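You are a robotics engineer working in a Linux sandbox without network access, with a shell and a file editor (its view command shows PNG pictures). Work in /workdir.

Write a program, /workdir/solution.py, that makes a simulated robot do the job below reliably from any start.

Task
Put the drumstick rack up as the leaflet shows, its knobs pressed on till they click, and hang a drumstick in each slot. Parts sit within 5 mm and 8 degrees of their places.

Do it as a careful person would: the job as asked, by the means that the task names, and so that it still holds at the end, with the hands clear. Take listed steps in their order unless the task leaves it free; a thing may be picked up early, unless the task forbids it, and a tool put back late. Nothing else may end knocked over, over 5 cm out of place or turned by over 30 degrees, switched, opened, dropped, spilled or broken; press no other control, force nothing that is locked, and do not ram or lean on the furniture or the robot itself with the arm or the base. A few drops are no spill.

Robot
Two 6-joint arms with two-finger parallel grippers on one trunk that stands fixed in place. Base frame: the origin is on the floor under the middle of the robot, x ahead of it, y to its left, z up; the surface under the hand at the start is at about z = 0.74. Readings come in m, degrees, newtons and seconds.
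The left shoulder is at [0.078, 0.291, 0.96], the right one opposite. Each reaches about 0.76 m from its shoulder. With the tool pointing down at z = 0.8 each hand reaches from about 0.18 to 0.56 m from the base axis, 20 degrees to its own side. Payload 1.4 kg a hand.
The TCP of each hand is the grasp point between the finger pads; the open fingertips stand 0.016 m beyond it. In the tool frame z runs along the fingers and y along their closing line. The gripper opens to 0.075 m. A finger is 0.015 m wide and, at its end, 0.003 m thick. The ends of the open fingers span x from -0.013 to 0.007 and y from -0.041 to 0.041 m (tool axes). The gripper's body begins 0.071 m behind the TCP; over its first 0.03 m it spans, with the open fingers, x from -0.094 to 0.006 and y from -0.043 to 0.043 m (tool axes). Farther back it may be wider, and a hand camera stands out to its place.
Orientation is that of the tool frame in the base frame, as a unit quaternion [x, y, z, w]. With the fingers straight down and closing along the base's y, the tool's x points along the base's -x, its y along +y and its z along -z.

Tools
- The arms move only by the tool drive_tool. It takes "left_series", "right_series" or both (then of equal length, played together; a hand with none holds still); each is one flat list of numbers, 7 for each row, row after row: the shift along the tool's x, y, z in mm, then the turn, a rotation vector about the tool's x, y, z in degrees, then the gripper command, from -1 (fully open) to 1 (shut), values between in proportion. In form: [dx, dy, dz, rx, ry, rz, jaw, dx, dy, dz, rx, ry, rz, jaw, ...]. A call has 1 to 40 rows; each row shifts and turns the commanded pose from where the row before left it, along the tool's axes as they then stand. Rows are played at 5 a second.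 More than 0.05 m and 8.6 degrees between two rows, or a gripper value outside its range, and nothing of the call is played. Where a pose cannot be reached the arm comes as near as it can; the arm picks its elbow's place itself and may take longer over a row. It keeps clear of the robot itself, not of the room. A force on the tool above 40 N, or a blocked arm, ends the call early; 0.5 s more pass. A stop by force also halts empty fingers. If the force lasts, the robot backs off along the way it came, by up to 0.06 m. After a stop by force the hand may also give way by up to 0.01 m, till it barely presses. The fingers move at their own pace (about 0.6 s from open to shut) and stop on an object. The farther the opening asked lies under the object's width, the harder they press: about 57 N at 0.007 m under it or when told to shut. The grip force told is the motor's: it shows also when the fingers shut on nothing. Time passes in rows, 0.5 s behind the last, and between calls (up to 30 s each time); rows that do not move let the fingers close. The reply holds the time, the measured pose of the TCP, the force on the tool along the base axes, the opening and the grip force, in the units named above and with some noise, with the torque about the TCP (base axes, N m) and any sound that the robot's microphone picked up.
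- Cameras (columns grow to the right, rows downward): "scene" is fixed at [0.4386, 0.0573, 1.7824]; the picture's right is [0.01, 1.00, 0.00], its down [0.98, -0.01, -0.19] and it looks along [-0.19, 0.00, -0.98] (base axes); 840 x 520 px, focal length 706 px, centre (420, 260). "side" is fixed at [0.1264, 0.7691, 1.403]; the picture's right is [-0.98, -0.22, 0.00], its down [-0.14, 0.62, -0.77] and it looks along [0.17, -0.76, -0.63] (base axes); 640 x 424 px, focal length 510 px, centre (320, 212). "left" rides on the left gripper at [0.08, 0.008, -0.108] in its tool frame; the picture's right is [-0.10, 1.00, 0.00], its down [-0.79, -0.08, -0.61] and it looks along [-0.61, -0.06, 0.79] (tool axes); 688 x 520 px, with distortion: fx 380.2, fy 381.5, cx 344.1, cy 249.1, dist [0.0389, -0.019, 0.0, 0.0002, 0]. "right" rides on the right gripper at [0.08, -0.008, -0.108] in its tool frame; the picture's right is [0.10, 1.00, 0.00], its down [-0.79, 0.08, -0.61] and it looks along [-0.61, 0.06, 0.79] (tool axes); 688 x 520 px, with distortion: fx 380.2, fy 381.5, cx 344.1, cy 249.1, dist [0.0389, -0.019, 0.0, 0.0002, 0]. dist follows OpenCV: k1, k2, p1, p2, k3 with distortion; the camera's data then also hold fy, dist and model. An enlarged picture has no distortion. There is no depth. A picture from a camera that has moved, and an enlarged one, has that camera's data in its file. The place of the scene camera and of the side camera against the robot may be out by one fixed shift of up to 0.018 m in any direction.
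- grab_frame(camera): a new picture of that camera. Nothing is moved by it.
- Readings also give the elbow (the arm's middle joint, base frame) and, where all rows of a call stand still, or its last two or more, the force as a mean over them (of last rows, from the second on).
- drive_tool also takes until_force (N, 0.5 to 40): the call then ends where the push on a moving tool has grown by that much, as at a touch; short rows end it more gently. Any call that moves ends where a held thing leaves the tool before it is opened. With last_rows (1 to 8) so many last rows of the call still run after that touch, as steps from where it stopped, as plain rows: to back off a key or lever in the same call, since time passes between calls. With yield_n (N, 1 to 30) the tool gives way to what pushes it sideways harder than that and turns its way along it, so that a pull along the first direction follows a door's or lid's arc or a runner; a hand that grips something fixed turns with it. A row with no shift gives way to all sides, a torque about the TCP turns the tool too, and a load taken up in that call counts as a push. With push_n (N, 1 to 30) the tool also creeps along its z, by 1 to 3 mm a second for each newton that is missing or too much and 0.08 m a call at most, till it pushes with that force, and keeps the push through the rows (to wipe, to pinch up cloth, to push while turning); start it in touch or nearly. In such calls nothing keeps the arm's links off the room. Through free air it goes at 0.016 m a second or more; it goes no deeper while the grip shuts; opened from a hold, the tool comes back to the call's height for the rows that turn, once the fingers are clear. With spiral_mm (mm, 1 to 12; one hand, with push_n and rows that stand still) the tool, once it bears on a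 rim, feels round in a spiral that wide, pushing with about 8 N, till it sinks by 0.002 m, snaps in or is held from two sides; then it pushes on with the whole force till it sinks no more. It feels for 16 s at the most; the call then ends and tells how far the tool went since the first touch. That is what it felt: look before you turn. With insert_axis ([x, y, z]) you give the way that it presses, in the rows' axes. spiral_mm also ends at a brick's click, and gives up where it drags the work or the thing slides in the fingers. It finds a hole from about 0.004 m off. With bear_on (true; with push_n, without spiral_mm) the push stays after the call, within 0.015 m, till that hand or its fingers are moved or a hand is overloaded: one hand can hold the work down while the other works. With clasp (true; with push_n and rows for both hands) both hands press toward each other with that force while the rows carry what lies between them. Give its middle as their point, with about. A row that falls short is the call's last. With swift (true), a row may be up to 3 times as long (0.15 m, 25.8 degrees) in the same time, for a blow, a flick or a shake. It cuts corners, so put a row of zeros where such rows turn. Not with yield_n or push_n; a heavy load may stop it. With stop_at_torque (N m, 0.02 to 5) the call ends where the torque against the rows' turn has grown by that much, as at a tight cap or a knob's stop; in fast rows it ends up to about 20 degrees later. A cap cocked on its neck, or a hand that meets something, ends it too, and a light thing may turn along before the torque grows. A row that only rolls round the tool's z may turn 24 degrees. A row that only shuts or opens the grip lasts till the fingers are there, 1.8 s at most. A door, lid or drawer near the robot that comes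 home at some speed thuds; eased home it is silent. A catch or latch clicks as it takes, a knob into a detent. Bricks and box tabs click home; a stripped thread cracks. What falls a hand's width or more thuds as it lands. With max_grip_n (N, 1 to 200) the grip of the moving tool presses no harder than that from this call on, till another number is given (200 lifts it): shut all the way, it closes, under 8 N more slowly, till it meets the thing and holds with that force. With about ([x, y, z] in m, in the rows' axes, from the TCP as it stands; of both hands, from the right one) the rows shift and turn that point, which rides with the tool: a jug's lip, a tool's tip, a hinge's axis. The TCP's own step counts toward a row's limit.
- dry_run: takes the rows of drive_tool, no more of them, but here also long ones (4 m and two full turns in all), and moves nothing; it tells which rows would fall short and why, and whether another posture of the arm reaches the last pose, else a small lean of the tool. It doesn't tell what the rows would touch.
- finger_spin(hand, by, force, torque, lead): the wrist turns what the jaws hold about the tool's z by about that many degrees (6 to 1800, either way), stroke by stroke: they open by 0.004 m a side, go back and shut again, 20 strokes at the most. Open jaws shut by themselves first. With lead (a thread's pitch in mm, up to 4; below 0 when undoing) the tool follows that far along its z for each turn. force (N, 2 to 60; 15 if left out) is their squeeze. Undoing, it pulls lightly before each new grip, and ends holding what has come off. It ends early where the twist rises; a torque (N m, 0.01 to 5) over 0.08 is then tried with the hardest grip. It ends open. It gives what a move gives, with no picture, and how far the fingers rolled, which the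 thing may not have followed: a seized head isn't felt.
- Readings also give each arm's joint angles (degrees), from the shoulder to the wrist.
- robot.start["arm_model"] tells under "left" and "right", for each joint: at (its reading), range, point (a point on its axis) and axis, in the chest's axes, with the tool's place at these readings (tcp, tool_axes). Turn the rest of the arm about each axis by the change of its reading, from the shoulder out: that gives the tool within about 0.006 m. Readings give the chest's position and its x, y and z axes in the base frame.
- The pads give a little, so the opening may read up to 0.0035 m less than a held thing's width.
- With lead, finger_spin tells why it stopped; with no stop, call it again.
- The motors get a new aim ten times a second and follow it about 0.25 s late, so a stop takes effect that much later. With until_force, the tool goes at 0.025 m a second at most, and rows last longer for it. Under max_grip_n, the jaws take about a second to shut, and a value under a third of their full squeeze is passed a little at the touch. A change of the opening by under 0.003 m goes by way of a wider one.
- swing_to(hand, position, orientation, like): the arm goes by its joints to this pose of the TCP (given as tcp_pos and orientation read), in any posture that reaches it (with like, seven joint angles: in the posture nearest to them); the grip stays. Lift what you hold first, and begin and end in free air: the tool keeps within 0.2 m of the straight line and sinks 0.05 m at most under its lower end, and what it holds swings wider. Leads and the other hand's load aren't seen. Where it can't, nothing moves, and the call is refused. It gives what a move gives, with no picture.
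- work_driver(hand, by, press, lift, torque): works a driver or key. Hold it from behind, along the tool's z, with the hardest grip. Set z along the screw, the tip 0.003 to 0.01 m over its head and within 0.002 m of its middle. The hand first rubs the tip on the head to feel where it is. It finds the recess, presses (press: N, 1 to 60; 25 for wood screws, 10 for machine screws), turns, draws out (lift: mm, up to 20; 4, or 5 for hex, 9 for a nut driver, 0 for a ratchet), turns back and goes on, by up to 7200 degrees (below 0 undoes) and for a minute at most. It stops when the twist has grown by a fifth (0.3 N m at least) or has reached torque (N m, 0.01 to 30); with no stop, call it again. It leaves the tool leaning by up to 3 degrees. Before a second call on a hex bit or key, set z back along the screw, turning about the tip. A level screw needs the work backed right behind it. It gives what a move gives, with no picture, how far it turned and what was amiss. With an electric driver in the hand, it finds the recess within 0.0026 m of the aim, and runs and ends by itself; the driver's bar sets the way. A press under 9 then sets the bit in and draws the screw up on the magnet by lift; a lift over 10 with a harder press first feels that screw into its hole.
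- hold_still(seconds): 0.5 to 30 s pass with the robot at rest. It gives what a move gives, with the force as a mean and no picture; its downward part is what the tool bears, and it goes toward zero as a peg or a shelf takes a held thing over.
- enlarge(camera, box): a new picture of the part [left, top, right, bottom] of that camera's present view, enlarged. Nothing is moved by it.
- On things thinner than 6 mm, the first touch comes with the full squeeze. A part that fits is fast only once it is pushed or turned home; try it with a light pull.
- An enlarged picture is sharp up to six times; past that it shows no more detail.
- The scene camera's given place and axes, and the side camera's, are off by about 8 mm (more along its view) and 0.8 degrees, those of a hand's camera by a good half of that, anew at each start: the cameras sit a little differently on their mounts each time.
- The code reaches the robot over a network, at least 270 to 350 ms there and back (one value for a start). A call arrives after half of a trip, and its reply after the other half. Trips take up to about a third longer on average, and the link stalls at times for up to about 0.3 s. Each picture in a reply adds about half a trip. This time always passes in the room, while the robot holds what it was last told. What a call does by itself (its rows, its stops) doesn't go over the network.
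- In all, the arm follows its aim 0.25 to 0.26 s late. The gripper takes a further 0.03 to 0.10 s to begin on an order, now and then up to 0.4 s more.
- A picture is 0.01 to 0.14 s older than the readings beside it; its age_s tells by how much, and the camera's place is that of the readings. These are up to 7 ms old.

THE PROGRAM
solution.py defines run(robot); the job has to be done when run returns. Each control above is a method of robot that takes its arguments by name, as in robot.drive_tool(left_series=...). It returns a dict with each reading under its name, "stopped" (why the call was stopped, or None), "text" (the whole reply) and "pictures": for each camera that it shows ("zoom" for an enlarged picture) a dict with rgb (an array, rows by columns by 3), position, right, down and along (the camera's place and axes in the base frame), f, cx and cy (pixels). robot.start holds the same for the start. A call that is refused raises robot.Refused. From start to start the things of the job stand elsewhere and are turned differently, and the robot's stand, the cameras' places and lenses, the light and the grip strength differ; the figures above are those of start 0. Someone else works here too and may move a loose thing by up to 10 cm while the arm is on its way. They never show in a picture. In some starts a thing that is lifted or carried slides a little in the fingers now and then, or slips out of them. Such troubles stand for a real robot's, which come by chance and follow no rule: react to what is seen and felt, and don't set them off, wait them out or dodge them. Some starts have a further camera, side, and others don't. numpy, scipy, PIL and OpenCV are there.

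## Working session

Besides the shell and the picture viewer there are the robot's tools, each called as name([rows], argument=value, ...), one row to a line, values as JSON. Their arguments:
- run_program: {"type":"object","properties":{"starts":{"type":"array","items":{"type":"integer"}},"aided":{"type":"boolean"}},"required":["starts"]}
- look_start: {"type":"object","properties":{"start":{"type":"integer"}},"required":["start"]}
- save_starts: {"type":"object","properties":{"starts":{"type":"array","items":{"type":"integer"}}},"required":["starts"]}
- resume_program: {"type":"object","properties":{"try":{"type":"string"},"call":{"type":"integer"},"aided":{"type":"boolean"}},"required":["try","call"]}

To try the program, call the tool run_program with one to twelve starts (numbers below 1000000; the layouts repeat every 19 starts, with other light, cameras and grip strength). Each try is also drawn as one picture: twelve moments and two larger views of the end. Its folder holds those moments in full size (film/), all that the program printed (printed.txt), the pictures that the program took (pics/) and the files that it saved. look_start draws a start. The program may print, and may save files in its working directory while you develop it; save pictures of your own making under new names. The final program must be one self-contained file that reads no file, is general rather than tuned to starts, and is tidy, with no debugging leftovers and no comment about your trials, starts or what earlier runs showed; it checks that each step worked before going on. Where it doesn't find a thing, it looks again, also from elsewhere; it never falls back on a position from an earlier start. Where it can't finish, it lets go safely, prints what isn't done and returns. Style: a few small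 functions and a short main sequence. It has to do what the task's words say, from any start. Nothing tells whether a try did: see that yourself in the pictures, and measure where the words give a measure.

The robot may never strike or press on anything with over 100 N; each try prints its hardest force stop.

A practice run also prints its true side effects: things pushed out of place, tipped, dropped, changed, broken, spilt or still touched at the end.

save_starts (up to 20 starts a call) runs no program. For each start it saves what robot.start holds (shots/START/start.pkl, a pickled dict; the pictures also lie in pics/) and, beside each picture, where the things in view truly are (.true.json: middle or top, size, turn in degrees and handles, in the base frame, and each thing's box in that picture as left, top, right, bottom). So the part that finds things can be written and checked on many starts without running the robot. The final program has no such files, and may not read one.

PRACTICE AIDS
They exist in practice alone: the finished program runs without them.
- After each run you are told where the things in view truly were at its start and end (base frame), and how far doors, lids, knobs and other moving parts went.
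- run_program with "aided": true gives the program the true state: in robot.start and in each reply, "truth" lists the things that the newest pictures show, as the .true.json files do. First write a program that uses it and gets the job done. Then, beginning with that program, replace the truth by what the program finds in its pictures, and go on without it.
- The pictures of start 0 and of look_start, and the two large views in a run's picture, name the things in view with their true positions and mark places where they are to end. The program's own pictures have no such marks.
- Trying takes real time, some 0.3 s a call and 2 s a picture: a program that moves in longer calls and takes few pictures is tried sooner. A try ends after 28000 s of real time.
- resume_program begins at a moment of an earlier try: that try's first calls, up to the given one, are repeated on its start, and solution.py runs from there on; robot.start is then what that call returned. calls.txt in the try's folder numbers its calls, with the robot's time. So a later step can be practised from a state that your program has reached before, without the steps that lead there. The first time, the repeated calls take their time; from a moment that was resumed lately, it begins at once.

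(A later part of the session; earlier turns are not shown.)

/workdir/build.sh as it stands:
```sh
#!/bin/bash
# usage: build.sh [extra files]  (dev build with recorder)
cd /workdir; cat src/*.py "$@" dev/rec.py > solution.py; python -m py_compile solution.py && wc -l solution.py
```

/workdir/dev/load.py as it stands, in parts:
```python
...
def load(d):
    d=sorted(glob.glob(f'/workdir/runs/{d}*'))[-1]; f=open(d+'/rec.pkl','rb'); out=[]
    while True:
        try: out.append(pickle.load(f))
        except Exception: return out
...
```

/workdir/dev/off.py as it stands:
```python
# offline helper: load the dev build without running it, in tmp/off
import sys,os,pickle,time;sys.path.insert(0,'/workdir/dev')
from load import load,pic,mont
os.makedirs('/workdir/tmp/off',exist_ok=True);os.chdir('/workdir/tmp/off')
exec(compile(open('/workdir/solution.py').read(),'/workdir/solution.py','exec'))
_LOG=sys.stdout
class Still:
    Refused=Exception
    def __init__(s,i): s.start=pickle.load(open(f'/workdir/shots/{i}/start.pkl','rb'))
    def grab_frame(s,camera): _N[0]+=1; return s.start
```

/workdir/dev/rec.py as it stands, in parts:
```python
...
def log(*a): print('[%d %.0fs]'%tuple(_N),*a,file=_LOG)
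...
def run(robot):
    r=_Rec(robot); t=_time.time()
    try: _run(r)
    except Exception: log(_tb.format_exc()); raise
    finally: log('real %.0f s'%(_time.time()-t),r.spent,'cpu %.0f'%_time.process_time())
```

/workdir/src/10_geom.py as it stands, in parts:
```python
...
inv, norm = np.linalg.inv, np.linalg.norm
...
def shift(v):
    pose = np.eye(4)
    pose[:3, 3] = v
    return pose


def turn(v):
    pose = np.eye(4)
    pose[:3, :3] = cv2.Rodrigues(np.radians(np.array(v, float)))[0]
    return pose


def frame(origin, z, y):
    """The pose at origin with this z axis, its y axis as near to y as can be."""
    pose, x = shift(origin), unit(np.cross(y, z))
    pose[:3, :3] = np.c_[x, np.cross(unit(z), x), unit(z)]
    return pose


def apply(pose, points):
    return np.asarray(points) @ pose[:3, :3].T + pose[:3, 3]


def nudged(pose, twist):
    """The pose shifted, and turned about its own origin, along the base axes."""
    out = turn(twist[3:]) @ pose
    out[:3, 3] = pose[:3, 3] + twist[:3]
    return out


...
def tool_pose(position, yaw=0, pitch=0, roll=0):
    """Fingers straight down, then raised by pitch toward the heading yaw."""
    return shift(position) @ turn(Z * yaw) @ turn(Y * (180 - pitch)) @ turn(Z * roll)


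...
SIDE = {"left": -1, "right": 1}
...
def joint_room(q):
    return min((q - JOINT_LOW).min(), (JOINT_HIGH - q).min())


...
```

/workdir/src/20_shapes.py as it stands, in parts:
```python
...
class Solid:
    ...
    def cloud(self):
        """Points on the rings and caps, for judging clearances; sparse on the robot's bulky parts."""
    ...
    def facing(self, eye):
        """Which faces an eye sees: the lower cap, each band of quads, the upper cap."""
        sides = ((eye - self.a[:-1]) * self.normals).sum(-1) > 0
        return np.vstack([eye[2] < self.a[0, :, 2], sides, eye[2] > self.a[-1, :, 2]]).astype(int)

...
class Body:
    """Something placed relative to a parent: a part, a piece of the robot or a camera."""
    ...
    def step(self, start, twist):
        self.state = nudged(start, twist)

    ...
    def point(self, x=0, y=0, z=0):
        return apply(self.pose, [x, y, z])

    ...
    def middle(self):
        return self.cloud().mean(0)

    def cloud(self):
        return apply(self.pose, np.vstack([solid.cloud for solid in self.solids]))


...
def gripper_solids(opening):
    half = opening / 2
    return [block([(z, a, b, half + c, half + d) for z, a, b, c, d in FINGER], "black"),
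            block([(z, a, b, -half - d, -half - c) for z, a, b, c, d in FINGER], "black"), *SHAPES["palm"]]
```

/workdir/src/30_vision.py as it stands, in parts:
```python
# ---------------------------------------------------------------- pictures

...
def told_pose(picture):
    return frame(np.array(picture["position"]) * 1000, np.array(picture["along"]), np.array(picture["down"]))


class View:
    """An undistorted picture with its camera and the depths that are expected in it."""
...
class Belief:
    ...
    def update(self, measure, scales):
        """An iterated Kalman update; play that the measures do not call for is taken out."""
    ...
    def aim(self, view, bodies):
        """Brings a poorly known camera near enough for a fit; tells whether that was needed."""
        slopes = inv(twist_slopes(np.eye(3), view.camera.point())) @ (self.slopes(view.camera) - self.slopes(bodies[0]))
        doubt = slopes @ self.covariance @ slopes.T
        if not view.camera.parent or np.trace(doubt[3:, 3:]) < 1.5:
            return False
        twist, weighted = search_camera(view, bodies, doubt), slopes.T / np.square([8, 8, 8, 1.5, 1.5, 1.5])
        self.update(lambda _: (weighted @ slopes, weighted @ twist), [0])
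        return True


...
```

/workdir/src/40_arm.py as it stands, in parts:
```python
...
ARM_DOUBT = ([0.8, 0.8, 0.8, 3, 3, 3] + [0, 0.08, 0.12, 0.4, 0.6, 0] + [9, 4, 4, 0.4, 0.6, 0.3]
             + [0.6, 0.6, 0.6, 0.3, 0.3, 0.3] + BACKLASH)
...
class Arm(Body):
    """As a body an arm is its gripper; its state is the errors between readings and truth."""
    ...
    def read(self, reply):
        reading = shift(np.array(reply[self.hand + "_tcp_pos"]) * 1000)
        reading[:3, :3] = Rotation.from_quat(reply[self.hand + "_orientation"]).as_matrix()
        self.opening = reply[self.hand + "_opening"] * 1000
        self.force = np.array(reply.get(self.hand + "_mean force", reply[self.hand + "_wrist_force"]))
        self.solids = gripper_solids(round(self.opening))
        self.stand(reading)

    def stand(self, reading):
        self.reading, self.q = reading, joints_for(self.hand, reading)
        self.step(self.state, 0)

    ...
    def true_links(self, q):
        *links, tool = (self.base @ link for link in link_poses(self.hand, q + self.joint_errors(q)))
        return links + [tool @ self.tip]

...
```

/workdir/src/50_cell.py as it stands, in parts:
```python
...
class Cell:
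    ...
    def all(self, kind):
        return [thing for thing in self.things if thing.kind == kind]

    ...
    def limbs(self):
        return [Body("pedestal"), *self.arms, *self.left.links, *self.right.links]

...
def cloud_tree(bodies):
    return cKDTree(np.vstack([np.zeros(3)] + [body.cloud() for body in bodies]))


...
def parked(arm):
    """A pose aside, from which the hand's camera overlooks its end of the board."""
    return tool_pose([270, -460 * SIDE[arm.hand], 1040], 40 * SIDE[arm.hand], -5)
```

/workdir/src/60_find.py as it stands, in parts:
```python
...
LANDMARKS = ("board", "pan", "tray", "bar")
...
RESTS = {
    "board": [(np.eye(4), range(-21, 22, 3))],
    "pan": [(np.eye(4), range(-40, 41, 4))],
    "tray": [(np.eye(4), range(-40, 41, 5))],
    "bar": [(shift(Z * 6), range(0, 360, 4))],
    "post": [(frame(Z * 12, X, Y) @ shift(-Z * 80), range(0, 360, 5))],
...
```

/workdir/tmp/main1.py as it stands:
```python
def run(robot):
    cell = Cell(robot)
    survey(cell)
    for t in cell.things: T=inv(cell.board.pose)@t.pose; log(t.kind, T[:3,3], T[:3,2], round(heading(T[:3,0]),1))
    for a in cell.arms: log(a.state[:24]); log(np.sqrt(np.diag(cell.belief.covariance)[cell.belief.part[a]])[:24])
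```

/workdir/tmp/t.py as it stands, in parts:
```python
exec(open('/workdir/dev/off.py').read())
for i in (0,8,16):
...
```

run_program(starts=[0,8,16,2,5,14], aided=true)

```text
start 0: the program crashed; ended at 5 s after 3 calls; force stops 0; side effects: none; picture: runs/007_start0/film.png
truly, at the start (base frame, m): rack post middle [0.42, -0.211, 0.77], turned -90.0 degrees; rack post middle [0.42, -0.276, 0.77], turned -90.0 degrees; slotted bar middle [0.275, 0.02, 0.766], turned -90.0 degrees; chicken drumstick middle [0.273, 0.349, 0.775], turned 3.0 degrees; chicken drumstick middle [0.324, 0.311, 0.775], turned 176.0 degrees; chicken drumstick middle [0.372, 0.349, 0.775], turned 2.0 degrees; chicken drumstick middle [0.415, 0.311, 0.775], turned -175.0 degrees; chicken drumstick middle [0.468, 0.349, 0.775], turned -2.0 degrees; post knob middle [0.333, -0.11, 0.764], turned 165.0 degrees; post knob middle [0.254, -0.278, 0.764], turned -41.0 degrees; long yellow board middle [0.37, 0.04, 0.755], turned -90.0 degrees; drip pan middle [0.42, 0.02, 0.771], turned -90.0 degrees; steel chicken tray middle [0.37, 0.33, 0.761], turned -90.0 degrees; drumstick rack leaflet middle [0.624, 0.029, 0.873], turned -91.0 degrees
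truly, at the end (base frame, m): rack post middle [0.42, -0.211, 0.77], turned -90.0 degrees; rack post middle [0.42, -0.276, 0.77], turned -90.0 degrees; slotted bar middle [0.275, 0.02, 0.766], turned -90.0 degrees; chicken drumstick middle [0.273, 0.349, 0.775], turned 3.0 degrees; chicken drumstick middle [0.324, 0.311, 0.775], turned 176.0 degrees; chicken drumstick middle [0.372, 0.349, 0.775], turned 2.0 degrees; chicken drumstick middle [0.415, 0.311, 0.775], turned -175.0 degrees; chicken drumstick middle [0.468, 0.349, 0.775], turned -2.0 degrees; post knob middle [0.333, -0.11, 0.764], turned 165.0 degrees; post knob middle [0.254, -0.278, 0.764], turned -41.0 degrees; steel chicken tray middle [0.37, 0.33, 0.761], turned -90.0 degrees; long yellow board middle [0.37, 0.04, 0.755], turned -90.0 degrees; drip pan middle [0.42, 0.02, 0.771], turned -90.0 degrees; drumstick rack leaflet middle [0.624, 0.029, 0.873], turned -91.0 degrees
Traceback (most recent call last):
  File "solution.py", line 1011, in run
    try: _run(r)
         ~~~~^^^
  File "solution.py", line 957, in run
    survey(cell)
    ~~~~~~^^^^^^
  File "solution.py", line 945, in survey
    views = [snapshot(cell, cell.scene)]
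             ~~~~~~~~^^^^^^^^^^^^^^^^^^
  File "solution.py", line 937, in snapshot
    cell.study(view)
    ~~~~~~~~~~^^^^^^
  File "solution.py", line 1000, in _st
    r=_study(c,*views,**k)
  File "solution.py", line 706, in study
    if self.belief.aim(view, [thing for thing in self.things if thing.kind in LANDMARKS]):
       ~~~~~~~~~~~~~~~^^^^^^^^^^^^^^^^^^^^^^^^^^^^^^^^^^^^^^^^^^^^^^^^^^^^^^^^^^^^^^^^^^^
  File "solution.py", line 485, in aim
    slopes = inv(twist_slopes(np.eye(3), view.camera.point())) @ (self.slopes(view.camera) - self.slopes(bodies[0]))
                                                                                                         ~~~~~~^^^
IndexError: list index out of range

start 8: the program crashed; ended at 7 s after 3 calls; force stops 0; side effects: none; picture: runs/007_start8/film.png
truly, at the start (base frame, m): rack post middle [0.37, -0.161, 0.77], turned -90.0 degrees; rack post middle [0.37, -0.226, 0.77], turned -90.0 degrees; slotted bar middle [0.225, 0.07, 0.766], turned -90.0 degrees; chicken drumstick middle [0.223, 0.399, 0.775], turned 3.0 degrees; chicken drumstick middle [0.274, 0.361, 0.775], turned 176.0 degrees; chicken drumstick middle [0.322, 0.399, 0.775], turned 2.0 degrees; chicken drumstick middle [0.365, 0.361, 0.775], turned -175.0 degrees; chicken drumstick middle [0.418, 0.399, 0.775], turned -2.0 degrees; post knob middle [0.21, -0.317, 0.764], turned -146.0 degrees; post knob middle [0.282, 0.029, 0.764], turned 8.0 degrees; steel chicken tray middle [0.32, 0.38, 0.761], turned -90.0 degrees; drip pan middle [0.37, 0.07, 0.771], turned -90.0 degrees; long yellow board middle [0.32, 0.09, 0.755], turned -90.0 degrees; drumstick rack leaflet middle [0.578, 0.048, 0.873], turned -91.0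 degrees
truly, at the end (base frame, m): rack post middle [0.37, -0.161, 0.77], turned -90.0 degrees; rack post middle [0.37, -0.226, 0.77], turned -90.0 degrees; slotted bar middle [0.225, 0.07, 0.766], turned -90.0 degrees; chicken drumstick middle [0.223, 0.399, 0.775], turned 3.0 degrees; chicken drumstick middle [0.274, 0.361, 0.775], turned 176.0 degrees; chicken drumstick middle [0.322, 0.399, 0.775], turned 2.0 degrees; chicken drumstick middle [0.365, 0.361, 0.775], turned -175.0 degrees; chicken drumstick middle [0.418, 0.399, 0.775], turned -2.0 degrees; post knob middle [0.21, -0.317, 0.764], turned -146.0 degrees; post knob middle [0.282, 0.029, 0.764], turned 8.0 degrees; steel chicken tray middle [0.32, 0.38, 0.761], turned -90.0 degrees
Traceback (most recent call last):
  File "solution.py", line 1011, in run
    try: _run(r)
         ~~~~^^^
  File "solution.py", line 957, in run
    survey(cell)
    ~~~~~~^^^^^^
  File "solution.py", line 945, in survey
    views = [snapshot(cell, cell.scene)]
             ~~~~~~~~^^^^^^^^^^^^^^^^^^
  File "solution.py", line 937, in snapshot
    cell.study(view)
    ~~~~~~~~~~^^^^^^
  File "solution.py", line 1000, in _st
    r=_study(c,*views,**k)
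  File "solution.py", line 706, in study
    if self.belief.aim(view, [thing for thing in self.things if thing.kind in LANDMARKS]):
       ~~~~~~~~~~~~~~~^^^^^^^^^^^^^^^^^^^^^^^^^^^^^^^^^^^^^^^^^^^^^^^^^^^^^^^^^^^^^^^^^^^
  File "solution.py", line 485, in aim
    slopes = inv(twist_slopes(np.eye(3), view.camera.point())) @ (self.slopes(view.camera) - self.slopes(bodies[0]))
                                                                                                         ~~~~~~^^^
IndexError: list index out of range

start 16: the program crashed; ended at 7 s after 3 calls; force stops 0; side effects: none; picture: runs/007_start16/film.png
truly, at the start (base frame, m): rack post middle [0.42, -0.11, 0.77], turned -90.0 degrees; rack post middle [0.42, -0.175, 0.77], turned -90.0 degrees; slotted bar middle [0.275, 0.12, 0.766], turned -90.0 degrees; chicken drumstick middle [0.273, 0.449, 0.775], turned 3.0 degrees; chicken drumstick middle [0.324, 0.411, 0.775], turned 176.0 degrees; chicken drumstick middle [0.372, 0.449, 0.775], turned 2.0 degrees; chicken drumstick middle [0.414, 0.411, 0.775], turned -175.0 degrees; chicken drumstick middle [0.468, 0.449, 0.775], turned -2.0 degrees; post knob middle [0.389, -0.279, 0.764], turned -48.0 degrees; post knob middle [0.265, -0.193, 0.764], turned -80.0 degrees; long yellow board middle [0.37, 0.14, 0.755], turned -90.0 degrees; drip pan middle [0.42, 0.12, 0.771], turned -90.0 degrees; steel chicken tray middle [0.37, 0.43, 0.761], turned -90.0 degrees; drumstick rack leaflet middle [0.62, 0.14, 0.873], turned -90.0 degrees
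truly, at the end (base frame, m): rack post middle [0.42, -0.11, 0.77], turned -90.0 degrees; rack post middle [0.42, -0.175, 0.77], turned -90.0 degrees; slotted bar middle [0.275, 0.12, 0.766], turned -90.0 degrees; chicken drumstick middle [0.273, 0.449, 0.775], turned 3.0 degrees; chicken drumstick middle [0.324, 0.411, 0.775], turned 176.0 degrees; chicken drumstick middle [0.372, 0.449, 0.775], turned 2.0 degrees; chicken drumstick middle [0.414, 0.411, 0.775], turned -175.0 degrees; chicken drumstick middle [0.468, 0.449, 0.775], turned -2.0 degrees; post knob middle [0.389, -0.279, 0.764], turned -48.0 degrees; post knob middle [0.265, -0.193, 0.764], turned -80.0 degrees; steel chicken tray middle [0.37, 0.43, 0.761], turned -90.0 degrees; long yellow board middle [0.37, 0.14, 0.755], turned -90.0 degrees; drip pan middle [0.42, 0.12, 0.771], turned -90.0 degrees
Traceback (most recent call last):
  File "solution.py", line 1011, in run
    try: _run(r)
         ~~~~^^^
  File "solution.py", line 957, in run
    survey(cell)
    ~~~~~~^^^^^^
  File "solution.py", line 945, in survey
    views = [snapshot(cell, cell.scene)]
             ~~~~~~~~^^^^^^^^^^^^^^^^^^
  File "solution.py", line 937, in snapshot
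    cell.study(view)
    ~~~~~~~~~~^^^^^^
  File "solution.py", line 1000, in _st
    r=_study(c,*views,**k)
  File "solution.py", line 706, in study
    if self.belief.aim(view, [thing for thing in self.things if thing.kind in LANDMARKS]):
       ~~~~~~~~~~~~~~~^^^^^^^^^^^^^^^^^^^^^^^^^^^^^^^^^^^^^^^^^^^^^^^^^^^^^^^^^^^^^^^^^^^
  File "solution.py", line 485, in aim
    slopes = inv(twist_slopes(np.eye(3), view.camera.point())) @ (self.slopes(view.camera) - self.slopes(bodies[0]))
                                                                                                         ~~~~~~^^^
IndexError: list index out of range

start 2: the program crashed; ended at 7 s after 3 calls; force stops 0; side effects: none; picture: runs/007_start2/film.png
truly, at the start (base frame, m): rack post middle [0.42, -0.11, 0.77], turned -90.0 degrees; rack post middle [0.42, -0.175, 0.77], turned -90.0 degrees; slotted bar middle [0.275, 0.12, 0.766], turned -90.0 degrees; chicken drumstick middle [0.273, 0.449, 0.775], turned 3.0 degrees; chicken drumstick middle [0.324, 0.411, 0.775], turned 176.0 degrees; chicken drumstick middle [0.372, 0.449, 0.775], turned 2.0 degrees; chicken drumstick middle [0.414, 0.411, 0.775], turned -175.0 degrees; chicken drumstick middle [0.468, 0.449, 0.775], turned -2.0 degrees; post knob middle [0.239, -0.223, 0.764], turned -97.0 degrees; post knob middle [0.224, -0.123, 0.764], turned -103.0 degrees; steel chicken tray middle [0.37, 0.43, 0.761], turned -90.0 degrees; long yellow board middle [0.37, 0.14, 0.755], turned -90.0 degrees; drip pan middle [0.42, 0.12, 0.771], turned -90.0 degrees; drumstick rack leaflet middle [0.62, 0.14, 0.873], turned -90.0 degrees
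truly, at the end (base frame, m): rack post middle [0.42, -0.11, 0.77], turned -90.0 degrees; rack post middle [0.42, -0.175, 0.77], turned -90.0 degrees; slotted bar middle [0.275, 0.12, 0.766], turned -90.0 degrees; chicken drumstick middle [0.273, 0.449, 0.775], turned 3.0 degrees; chicken drumstick middle [0.324, 0.411, 0.775], turned 176.0 degrees; chicken drumstick middle [0.372, 0.449, 0.775], turned 2.0 degrees; chicken drumstick middle [0.414, 0.411, 0.775], turned -175.0 degrees; chicken drumstick middle [0.468, 0.449, 0.775], turned -2.0 degrees; post knob middle [0.239, -0.223, 0.764], turned -97.0 degrees; post knob middle [0.224, -0.123, 0.764], turned -103.0 degrees; steel chicken tray middle [0.37, 0.43, 0.761], turned -90.0 degrees; long yellow board middle [0.37, 0.14, 0.755], turned -90.0 degrees; drip pan middle [0.42, 0.12, 0.771], turned -90.0 degrees
Traceback (most recent call last):
  File "solution.py", line 1011, in run
    try: _run(r)
         ~~~~^^^
  File "solution.py", line 957, in run
    survey(cell)
    ~~~~~~^^^^^^
  File "solution.py", line 945, in survey
    views = [snapshot(cell, cell.scene)]
             ~~~~~~~~^^^^^^^^^^^^^^^^^^
  File "solution.py", line 937, in snapshot
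    cell.study(view)
    ~~~~~~~~~~^^^^^^
  File "solution.py", line 1000, in _st
    r=_study(c,*views,**k)
  File "solution.py", line 706, in study
    if self.belief.aim(view, [thing for thing in self.things if thing.kind in LANDMARKS]):
       ~~~~~~~~~~~~~~~^^^^^^^^^^^^^^^^^^^^^^^^^^^^^^^^^^^^^^^^^^^^^^^^^^^^^^^^^^^^^^^^^^^
  File "solution.py", line 485, in aim
    slopes = inv(twist_slopes(np.eye(3), view.camera.point())) @ (self.slopes(view.camera) - self.slopes(bodies[0]))
                                                                                                         ~~~~~~^^^
IndexError: list index out of range

start 5: the program crashed; ended at 7 s after 3 calls; force stops 0; side effects: none; picture: runs/007_start5/film.png
truly, at the start (base frame, m): rack post middle [0.42, -0.21, 0.77], turned -90.0 degrees; rack post middle [0.42, -0.275, 0.77], turned -90.0 degrees; slotted bar middle [0.275, 0.02, 0.766], turned -90.0 degrees; chicken drumstick middle [0.273, 0.349, 0.775], turned 3.0 degrees; chicken drumstick middle [0.324, 0.311, 0.775], turned 176.0 degrees; chicken drumstick middle [0.372, 0.349, 0.775], turned 2.0 degrees; chicken drumstick middle [0.414, 0.311, 0.775], turned -175.0 degrees; chicken drumstick middle [0.468, 0.349, 0.775], turned -2.0 degrees; post knob middle [0.26, -0.176, 0.764], turned 31.0 degrees; post knob middle [0.276, -0.314, 0.764], turned 166.0 degrees; long yellow board middle [0.37, 0.04, 0.755], turned -90.0 degrees; drip pan middle [0.42, 0.02, 0.771], turned -90.0 degrees; steel chicken tray middle [0.37, 0.33, 0.761], turned -90.0 degrees; drumstick rack leaflet middle [0.625, 0.012, 0.873], turned -90.0 degrees
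truly, at the end (base frame, m): rack post middle [0.42, -0.21, 0.77], turned -90.0 degrees; rack post middle [0.42, -0.275, 0.77], turned -90.0 degrees; slotted bar middle [0.275, 0.02, 0.766], turned -90.0 degrees; chicken drumstick middle [0.273, 0.349, 0.775], turned 3.0 degrees; chicken drumstick middle [0.324, 0.311, 0.775], turned 176.0 degrees; chicken drumstick middle [0.372, 0.349, 0.775], turned 2.0 degrees; chicken drumstick middle [0.414, 0.311, 0.775], turned -175.0 degrees; chicken drumstick middle [0.468, 0.349, 0.775], turned -2.0 degrees; post knob middle [0.26, -0.176, 0.764], turned 31.0 degrees; post knob middle [0.276, -0.314, 0.764], turned 166.0 degrees; steel chicken tray middle [0.37, 0.33, 0.761], turned -90.0 degrees
Traceback (most recent call last):
  File "solution.py", line 1011, in run
    try: _run(r)
         ~~~~^^^
  File "solution.py", line 957, in run
    survey(cell)
    ~~~~~~^^^^^^
  File "solution.py", line 945, in survey
    views = [snapshot(cell, cell.scene)]
             ~~~~~~~~^^^^^^^^^^^^^^^^^^
  File "solution.py", line 937, in snapshot
    cell.study(view)
    ~~~~~~~~~~^^^^^^
  File "solution.py", line 1000, in _st
    r=_study(c,*views,**k)
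  File "solution.py", line 706, in study
    if self.belief.aim(view, [thing for thing in self.things if thing.kind in LANDMARKS]):
       ~~~~~~~~~~~~~~~^^^^^^^^^^^^^^^^^^^^^^^^^^^^^^^^^^^^^^^^^^^^^^^^^^^^^^^^^^^^^^^^^^^
  File "solution.py", line 485, in aim
    slopes = inv(twist_slopes(np.eye(3), view.camera.point())) @ (self.slopes(view.camera) - self.slopes(bodies[0]))
                                                                                                         ~~~~~~^^^
IndexError: list index out of range

start 14: the program crashed; ended at 6 s after 3 calls; force stops 0; side effects: none; picture: runs/007_start14/film.png
truly, at the start (base frame, m): rack post middle [0.42, -0.211, 0.77], turned -90.0 degrees; rack post middle [0.42, -0.276, 0.77], turned -90.0 degrees; slotted bar middle [0.275, 0.02, 0.766], turned -90.0 degrees; chicken drumstick middle [0.273, 0.349, 0.775], turned 3.0 degrees; chicken drumstick middle [0.324, 0.311, 0.775], turned 176.0 degrees; chicken drumstick middle [0.372, 0.349, 0.775], turned 2.0 degrees; chicken drumstick middle [0.415, 0.311, 0.775], turned -175.0 degrees; chicken drumstick middle [0.468, 0.349, 0.775], turned -2.0 degrees; post knob middle [0.399, -0.349, 0.764], turned -27.0 degrees; post knob middle [0.476, -0.328, 0.764], turned 47.0 degrees; drip pan middle [0.42, 0.02, 0.771], turned -90.0 degrees; long yellow board middle [0.37, 0.04, 0.755], turned -90.0 degrees; steel chicken tray middle [0.37, 0.33, 0.761], turned -90.0 degrees; drumstick rack leaflet middle [0.629, 0.011, 0.873], turned -92.0 degrees
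truly, at the end (base frame, m): rack post middle [0.42, -0.211, 0.77], turned -90.0 degrees; rack post middle [0.42, -0.276, 0.77], turned -90.0 degrees; slotted bar middle [0.275, 0.02, 0.766], turned -90.0 degrees; chicken drumstick middle [0.273, 0.349, 0.775], turned 3.0 degrees; chicken drumstick middle [0.324, 0.311, 0.775], turned 176.0 degrees; chicken drumstick middle [0.372, 0.349, 0.775], turned 2.0 degrees; chicken drumstick middle [0.415, 0.311, 0.775], turned -175.0 degrees; chicken drumstick middle [0.468, 0.349, 0.775], turned -2.0 degrees; post knob middle [0.399, -0.349, 0.764], turned -27.0 degrees; post knob middle [0.476, -0.328, 0.764], turned 47.0 degrees; steel chicken tray middle [0.37, 0.33, 0.761], turned -90.0 degrees; long yellow board middle [0.37, 0.04, 0.755], turned -90.0 degrees; drip pan middle [0.42, 0.02, 0.771], turned -90.0 degrees
Traceback (most recent call last):
  File "solution.py", line 1011, in run
    try: _run(r)
         ~~~~^^^
  File "solution.py", line 957, in run
    survey(cell)
    ~~~~~~^^^^^^
  File "solution.py", line 945, in survey
    views = [snapshot(cell, cell.scene)]
             ~~~~~~~~^^^^^^^^^^^^^^^^^^
  File "solution.py", line 937, in snapshot
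    cell.study(view)
    ~~~~~~~~~~^^^^^^
  File "solution.py", line 1000, in _st
    r=_study(c,*views,**k)
  File "solution.py", line 706, in study
    if self.belief.aim(view, [thing for thing in self.things if thing.kind in LANDMARKS]):
       ~~~~~~~~~~~~~~~^^^^^^^^^^^^^^^^^^^^^^^^^^^^^^^^^^^^^^^^^^^^^^^^^^^^^^^^^^^^^^^^^^^
  File "solution.py", line 485, in aim
    slopes = inv(twist_slopes(np.eye(3), view.camera.point())) @ (self.slopes(view.camera) - self.slopes(bodies[0]))
                                                                                                         ~~~~~~^^^
IndexError: list index out of range
```

```bash
cd /workdir; cat tmp/top.txt | cut -c1-150 | tail -12; cat runs/007_start16/log.txt | cut -c1-330; tail -qn1 runs/007*/log.txt
```

```text
USER       PID %CPU %MEM    VSZ   RSS TTY      STAT START   TIME COMMAND
root         1  0.2  0.3  65880 13520 ?        S<Ll 21:05   0:10 /process_api --firecracker-init --addr 0.0.0.0:2024 --max-ws-buffer-size 32768 --bloc
root      1748  0.1  0.0      0     0 ?        I    21:51   0:01 [kdamond.0]
root      1917  0.0  0.0      0     0 ?        I    22:01   0:00 [kworker/0:1-cgroup_pidlist_destroy]
root      1862  0.0  0.0      0     0 ?        I    21:57   0:00 [kworker/1:0-events]
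agent     1905  0.0  0.0   5740  2516 ?        S    22:01   0:00 bash /dev/fd/3
root      1540  0.0  0.0      0     0 ?        I    21:43   0:00 [kworker/0:0-virtio_vsock]
root      1180  0.0  0.0      0     0 ?        I    21:33   0:00 [kworker/1:2-cgroup_pidlist_destroy]
root        15  0.0  0.0      0     0 ?        I    21:05   0:00 [rcu_preempt]
root        41  0.0  0.0      0     0 ?        S    21:05   0:00 [kcompactd0]
root       443  0.0  0.0   1388  1040 ?        S    21:05   0:00 line_io_tools/binary_backend --uid 1000 --gid 1000 --startup-timeout 60 --env {"AWS_C
[1 3s]    reply drive_tool {'left hand out of reach, approached as far as the arm can': 'row 9 (row 9: joint 4 at its end (1 is at the shoulder); short by 0.028 m and 4.0 degrees)'}
[2 6s]    reply drive_tool {'right hand out of reach, approached as far as the arm can': 'row 13 (row 13: joint 4 at its end (1 is at the shoulder); short by 0.021 m and 2.0 degrees)'}
[3 6s] Traceback (most recent call last):
  File "solution.py", line 1011, in run
    try: _run(r)
         ~~~~^^^
  File "solution.py", line 957, in run
    survey(cell)
    ~~~~~~^^^^^^
  File "solution.py", line 945, in survey
    views = [snapshot(cell, cell.scene)]
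             ~~~~~~~~^^^^^^^^^^^^^^^^^^
  File "solution.py", line 937, in snapshot
    cell.study(view)
    ~~~~~~~~~~^^^^^^
  File "solution.py", line 1000, in _st
    r=_study(c,*views,**k)
  File "solution.py", line 706, in study
    if self.belief.aim(view, [thing for thing in self.things if thing.kind in LANDMARKS]):
       ~~~~~~~~~~~~~~~^^^^^^^^^^^^^^^^^^^^^^^^^^^^^^^^^^^^^^^^^^^^^^^^^^^^^^^^^^^^^^^^^^^
  File "solution.py", line 485, in aim
    slopes = inv(twist_slopes(np.eye(3), view.camera.point())) @ (self.slopes(view.camera) - self.slopes(bodies[0]))
                                                                                                         ~~~~~~^^^
IndexError: list index out of range

[3 6s] real 7 s {'drive_tool': [2, 5.6], 'grab_frame': [1, 1.3]} cpu 1
[3 5s] real 6 s {'drive_tool': [2, 4.0], 'grab_frame': [1, 1.1]} cpu 1
[3 5s] real 7 s {'drive_tool': [2, 4.5], 'grab_frame': [1, 1.6]} cpu 1
[3 6s] real 7 s {'drive_tool': [2, 5.6], 'grab_frame': [1, 1.3]} cpu 1
[3 6s] real 7 s {'drive_tool': [2, 5.1], 'grab_frame': [1, 1.8]} cpu 1
[3 6s] real 7 s {'drive_tool': [2, 5.2], 'grab_frame': [1, 1.9]} cpu 1
[3 6s] real 6 s {'drive_tool': [2, 4.6], 'grab_frame': [1, 1.2]} cpu 1
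```

```bash
cd /workdir; sed -i 's/except Exception: log(_tb.format_exc()); raise/except Exception: log(_tb.format_exc()); print("EXC",_tb.format_exc().splitlines()[-1])/' dev/rec.py
python - <<'E'
s=open('src/30_vision.py').read()
s=s.replace('''        if not view.camera.parent or np.trace''','''        if np.trace''')
open('src/30_vision.py','w').write(s)
s=open('src/50_cell.py').read()
s=s.replace('''            if self.belief.aim(view, [thing for thing in self.things if thing.kind in LANDMARKS]):''','''            if view.camera.parent and self.belief.aim(view, [t for t in self.things if t.kind in LANDMARKS]):''').replace("tool_pose([270, -460 * SIDE[arm.hand], 1040], 40 * SIDE[arm.hand], -5)","tool_pose([270, -470 * SIDE[arm.hand], 1015], 40 * SIDE[arm.hand], 0)")
s=s.replace("    return tool_pose([270, -470 * SIDE[arm.hand], 1015], 40 * SIDE[arm.hand], 0)","    return arm.true_links(np.array([-40, 10, 84, 84, 90, -80]))[-1]")
open('src/50_cell.py','w').write(s)
E
cat > dev/mock.py <<'E'
# kinematic mock robot with a crude renderer: python dev/mock.py LAYOUT... ; env DROP=n,n (grasp numbers that get dropped), MOVE=n
exec(open('/workdir/dev/off.py').read())
COL={'yellow':(200,170,50),'steel':(165,165,170),'red':(190,60,60),'black':(35,35,35),'bore':(40,40,40),'skin':(205,150,125),None:(45,45,48)}
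class Mock:
    class Refused(Exception): pass
    def __init__(s,i):
        import json
        s.rng=np.random.default_rng(i);s.s0=pickle.load(open(f'/workdir/shots/{i%19}/start.pkl','rb'));s.t=0;s.grasps=0
        s.drop=[int(x) for x in os.environ.get('DROP','').split(',') if x]
        th={}
        for c in ('scene','side','left','right'):
            for t in json.load(open(f'/workdir/shots/{i%19}/pics/000_{c}.true.json'))['things']: th[t['name'],tuple(t['centre'])]=t
        b=np.array([t['centre'] for t in th.values() if 'board' in t['name']][0])*1000;b[2]=754
        s.things=[Body('board',shift(b)),Body('pan',shift(b+[50,-20,0])),Body('tray',shift(b+[0,290,0])),Body('bar',shift(b+[-95,-20,8]))]+[Body('post',frame(b+[-30,y,16],X,Y)) for y in(-250,-315)]
        K=[np.array(t['centre'])*1000-10*Z for t in th.values() if 'knob' in t['name']]+[b+[-100,-390,0]]
        s.things+=[Body('knob',shift(k)) for k in K[:2]]
        s.things+=[Body('drumstick',shift(b+[x,y,0])@turn(Z*a)@RESTS['drumstick'][0][0]) for x,y,a in((-97,309,-87),(-46,271,86),(2,309,-88),(44,271,95),(98,309,-92))]
        s.arms={h:Arm(h,s.s0) for h in SIDE}
        for a in s.arms.values():
            a.step(a.state,s.rng.normal(0,.8,30)*ARM_DOUBT);a.camera.state=nudged(a.told_mount,s.rng.normal(0,1,6)*[3,3,3,.3,.3,.3])
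        s.scene=Body('scene',nudged(told_pose(s.s0['pictures']['scene']),s.rng.normal(0,1,6)*[9,9,9,.5,.5,.5]))
        s.start={**s.reply(),'pictures':{c:s.shot(c) for c in('scene','left','right')}}
    def reply(s,**k):
        r={'stopped':None,'text':'','time_s':s.t}
        for h,a in s.arms.items(): r.update({h+'_tcp_pos':a.reading[:3,3]/1000,h+'_orientation':Rotation.from_matrix(a.reading[:3,:3]).as_quat(),h+'_opening':a.opening/1000,h+'_wrist_force':[0,0,0],h+'_grip_force':0})
        return {**r,**k}
    def shot(s,c,box=None):
        s.t+=1.2;p={k:v for k,v in s.s0['pictures'][c].items() if k not in('dist','fy')};H,W=p['rgb'].shape[:2]
        if c in s.arms: T=s.arms[c].reading@s.arms[c].told_mount;p.update(position=T[:3,3]/1000,down=T[:3,1],along=T[:3,2])
        if box: k=W/(box[2]-box[0]);p.update(f=p['f']*k,cx=(p['cx']-box[0])*k,cy=(p['cy']-box[1])*k)
        v=View(p,s.arms[c].camera if c in s.arms else s.scene);im=np.full((2*H,2*W,3),205,'u1');F=[];Ci=inv(v.camera.pose)
        def add(P,col,z=None):
            L=apply(Ci,P)
            if L[:,2].max()<25: return
            if L[:,2].min()<25:
                Q=[]
                for a,b in zip(L,np.roll(L,-1,0)):
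                    if a[2]>=25: Q.append(a)
                    if (a[2]>=25)!=(b[2]>=25): Q.append(a+(b-a)*(25-a[2])/(b[2]-a[2]))
                L=np.array(Q)
            F.append((z or L[:,2].mean(),np.int32(np.clip(((v.centre+v.f*L[:,:2]/L[:,2:])*2+.5),-3e4,3e4)*16),col))
        for n,b in enumerate(s.things+[Body('pedestal')]+[x for a in s.arms.values() for x in(a,*a.links)]):
            T=b.pose;eye=apply(inv(T),v.camera.point())
            for so in b.solids:
                fr=so.facing(eye)>0;flat=not so.hides and so.colour!='bore'
                for P in apply(T,so.quads[fr[1:-1]]): add(P,tuple(c*(.75 if b.kind in('pan','post') else .9) for c in COL[so.colour]),1e5-n if flat else None)
                for P in apply(T,so.a[[0,-1]][fr[[0,-1],0]]): add(P,COL[so.colour],1e5-n if flat else apply(Ci,P)[:,2].mean()-5 if so.colour=='bore' else None)
        for z,P,col in sorted(F,key=lambda f:-f[0]): cv2.fillPoly(im,[P],col,8,4)
        p['rgb']=cv2.resize(im,(W,H),interpolation=cv2.INTER_AREA);return p
    def grab_frame(s,camera): return {'pictures':{camera:s.shot(camera)}}
    def enlarge(s,camera,box): return {'pictures':{'zoom':s.shot(camera,box)}}
    def fall(s,t):
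        rests=RESTS[t.kind];p=t.middle();p[2]=754;b=s.things[0].point();t.parent=None
        for k in range(300):
            t.state=shift(p+np.r_[s.rng.normal(0,20+k/2,2),0])@turn(Z*s.rng.uniform(-180,180)*(.08 if t.kind=='bar' else 1))@rests[s.rng.integers(len(rests))][0]
            t.state=shift(Z*(754-t.cloud()[:,2].min()))@t.state
            if cloud_tree([o for o in s.things if o is not t]).query(t.cloud())[0].min()>8 and (abs(t.cloud()-b)[:,:2]<[150,440]).all(): break
        log('MOCK fell',t.kind,t.point()-b,t.axis)
    def drive_tool(s,**k):
        out={}
        for h,a in s.arms.items():
            if h+'_series' not in k: continue
            R=np.reshape(k[h+'_series'],(-1,7));assert 0<len(R)<=40 and norm(R[:,:3],axis=1).max()<50 and norm(R[:,3:6],axis=1).max()<8.6 and abs(R[:,6]).max()<=1
            s.t+=.8+.2*len(R);o=s.arms['left' if h=='right' else 'right'];tree=cloud_tree([t for t in s.things if t is not a.load]+[o,*o.links]);worst=99
            for n,r in enumerate(R):
                a.stand(a.reading@nudged(np.eye(4),r[:6]))
                if joint_room(a.q)<-2: log('MOCK joint limit',h,a.q)
                want=37.5*(1-r[6])
                if a.load and want>a.opening: a.load.state=a.load.pose;a.load.parent=None;log('MOCK released',a.load.kind,apply(inv(s.things[1].pose),a.load.point()),a.load.axis);a.load=None
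                if not a.load:
                    for t in s.things[3:]:
                        L=apply(inv(a.pose),t.cloud());L=L[(L[:,0]<7)&(L[:,0]>-22+L[:,2])&(L[:,2]<16)&(L[:,2]>-30)&(abs(L[:,1])<a.opening/2)]
                        if len(L) and np.ptp(L[:,1])>want:
                            t.state=shift(-Y*(L[:,1].max()+L[:,1].min())/2)@inv(a.pose)@t.pose;t.parent=a;a.load=t;want=np.ptp(L[:,1])-1;s.grasps+=1;break
                    a.opening=want;a.solids=gripper_solids(round(want))
                worst=min(worst,tree.query(a.cloud(),distance_upper_bound=20)[0].min(),a.cloud()[:,2].min()-752)
                if a.load and s.grasps in s.drop and n>6: s.fall(a.load);a.load=None;a.opening=0;a.solids=gripper_solids(0);out['stopped']='dropped';break
            if worst<2: log('MOCK near miss',h,round(worst,1))
            if 'push_n' in k: out['text']='click'
        return s.reply(**out)
if __name__=='__main__':
    for i in sys.argv[1:]:
        os.system('rm -f v*.jpg');_N[:]=0,0;_LOG=open(f'log{i}.txt','w',buffering=1);m=Mock(int(i));run(m)
        print(i,'calls',_N[0],'sim s',round(m.t),[(t.kind[:4],*apply(inv(m.things[1].pose),t.point()).round().astype(int).tolist()) for t in m.things[3:]])
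E
./build.sh tmp/main1.py; time python dev/mock.py 8; cut -c1-260 tmp/off/log8.txt
```

```text
1013 solution.py
EXC Setback: the board is not in view
8 calls 3 sim s 12 [('bar', -145, 0, 8), ('post', -80, -230, 16), ('post', -80, -295, 16), ('knob', -160, -387, 0), ('knob', -88, -41, 0), ('drum', -144, 275, 17), ('drum', -92, 345, 17), ('drum', -46, 275, 17), ('drum', -11, 345, 17), ('drum', 46, 275, 17)]
[3 11s]   study ['scene']  L[0.0, 0.0, 0.0] R[0.0, 0.0, 0.0] 0.0s
[3 11s] board [(0.43, 358, 56, 754), (0.31, 358, -60, 754)]
[3 11s] pan [(0.9, 387, 42, 754), (0.28, 541, 54, 754)]
[3 11s] tray [(0.46, 340, -489, 754), (0.0, 340, -256, 754)]
[3 11s] bar [(0.91, 240, 42, 762), (0.68, 240, -11, 762)]
[3 11s] Traceback (most recent call last):
  File "/workdir/solution.py", line 1011, in run
    try: _run(r)
         ~~~~^^^
  File "/workdir/solution.py", line 957, in run
    survey(cell)
    ~~~~~~^^^^^^
  File "/workdir/solution.py", line 948, in survey
    raise Setback("the board is not in view")
Setback: the board is not in view

[3 11s] real 3 s {'drive_tool': [2, 0.1], 'grab_frame': [1, 0.1]} cpu 3
real	0m5.133s
user	0m3.411s
sys	0m0.185s
```

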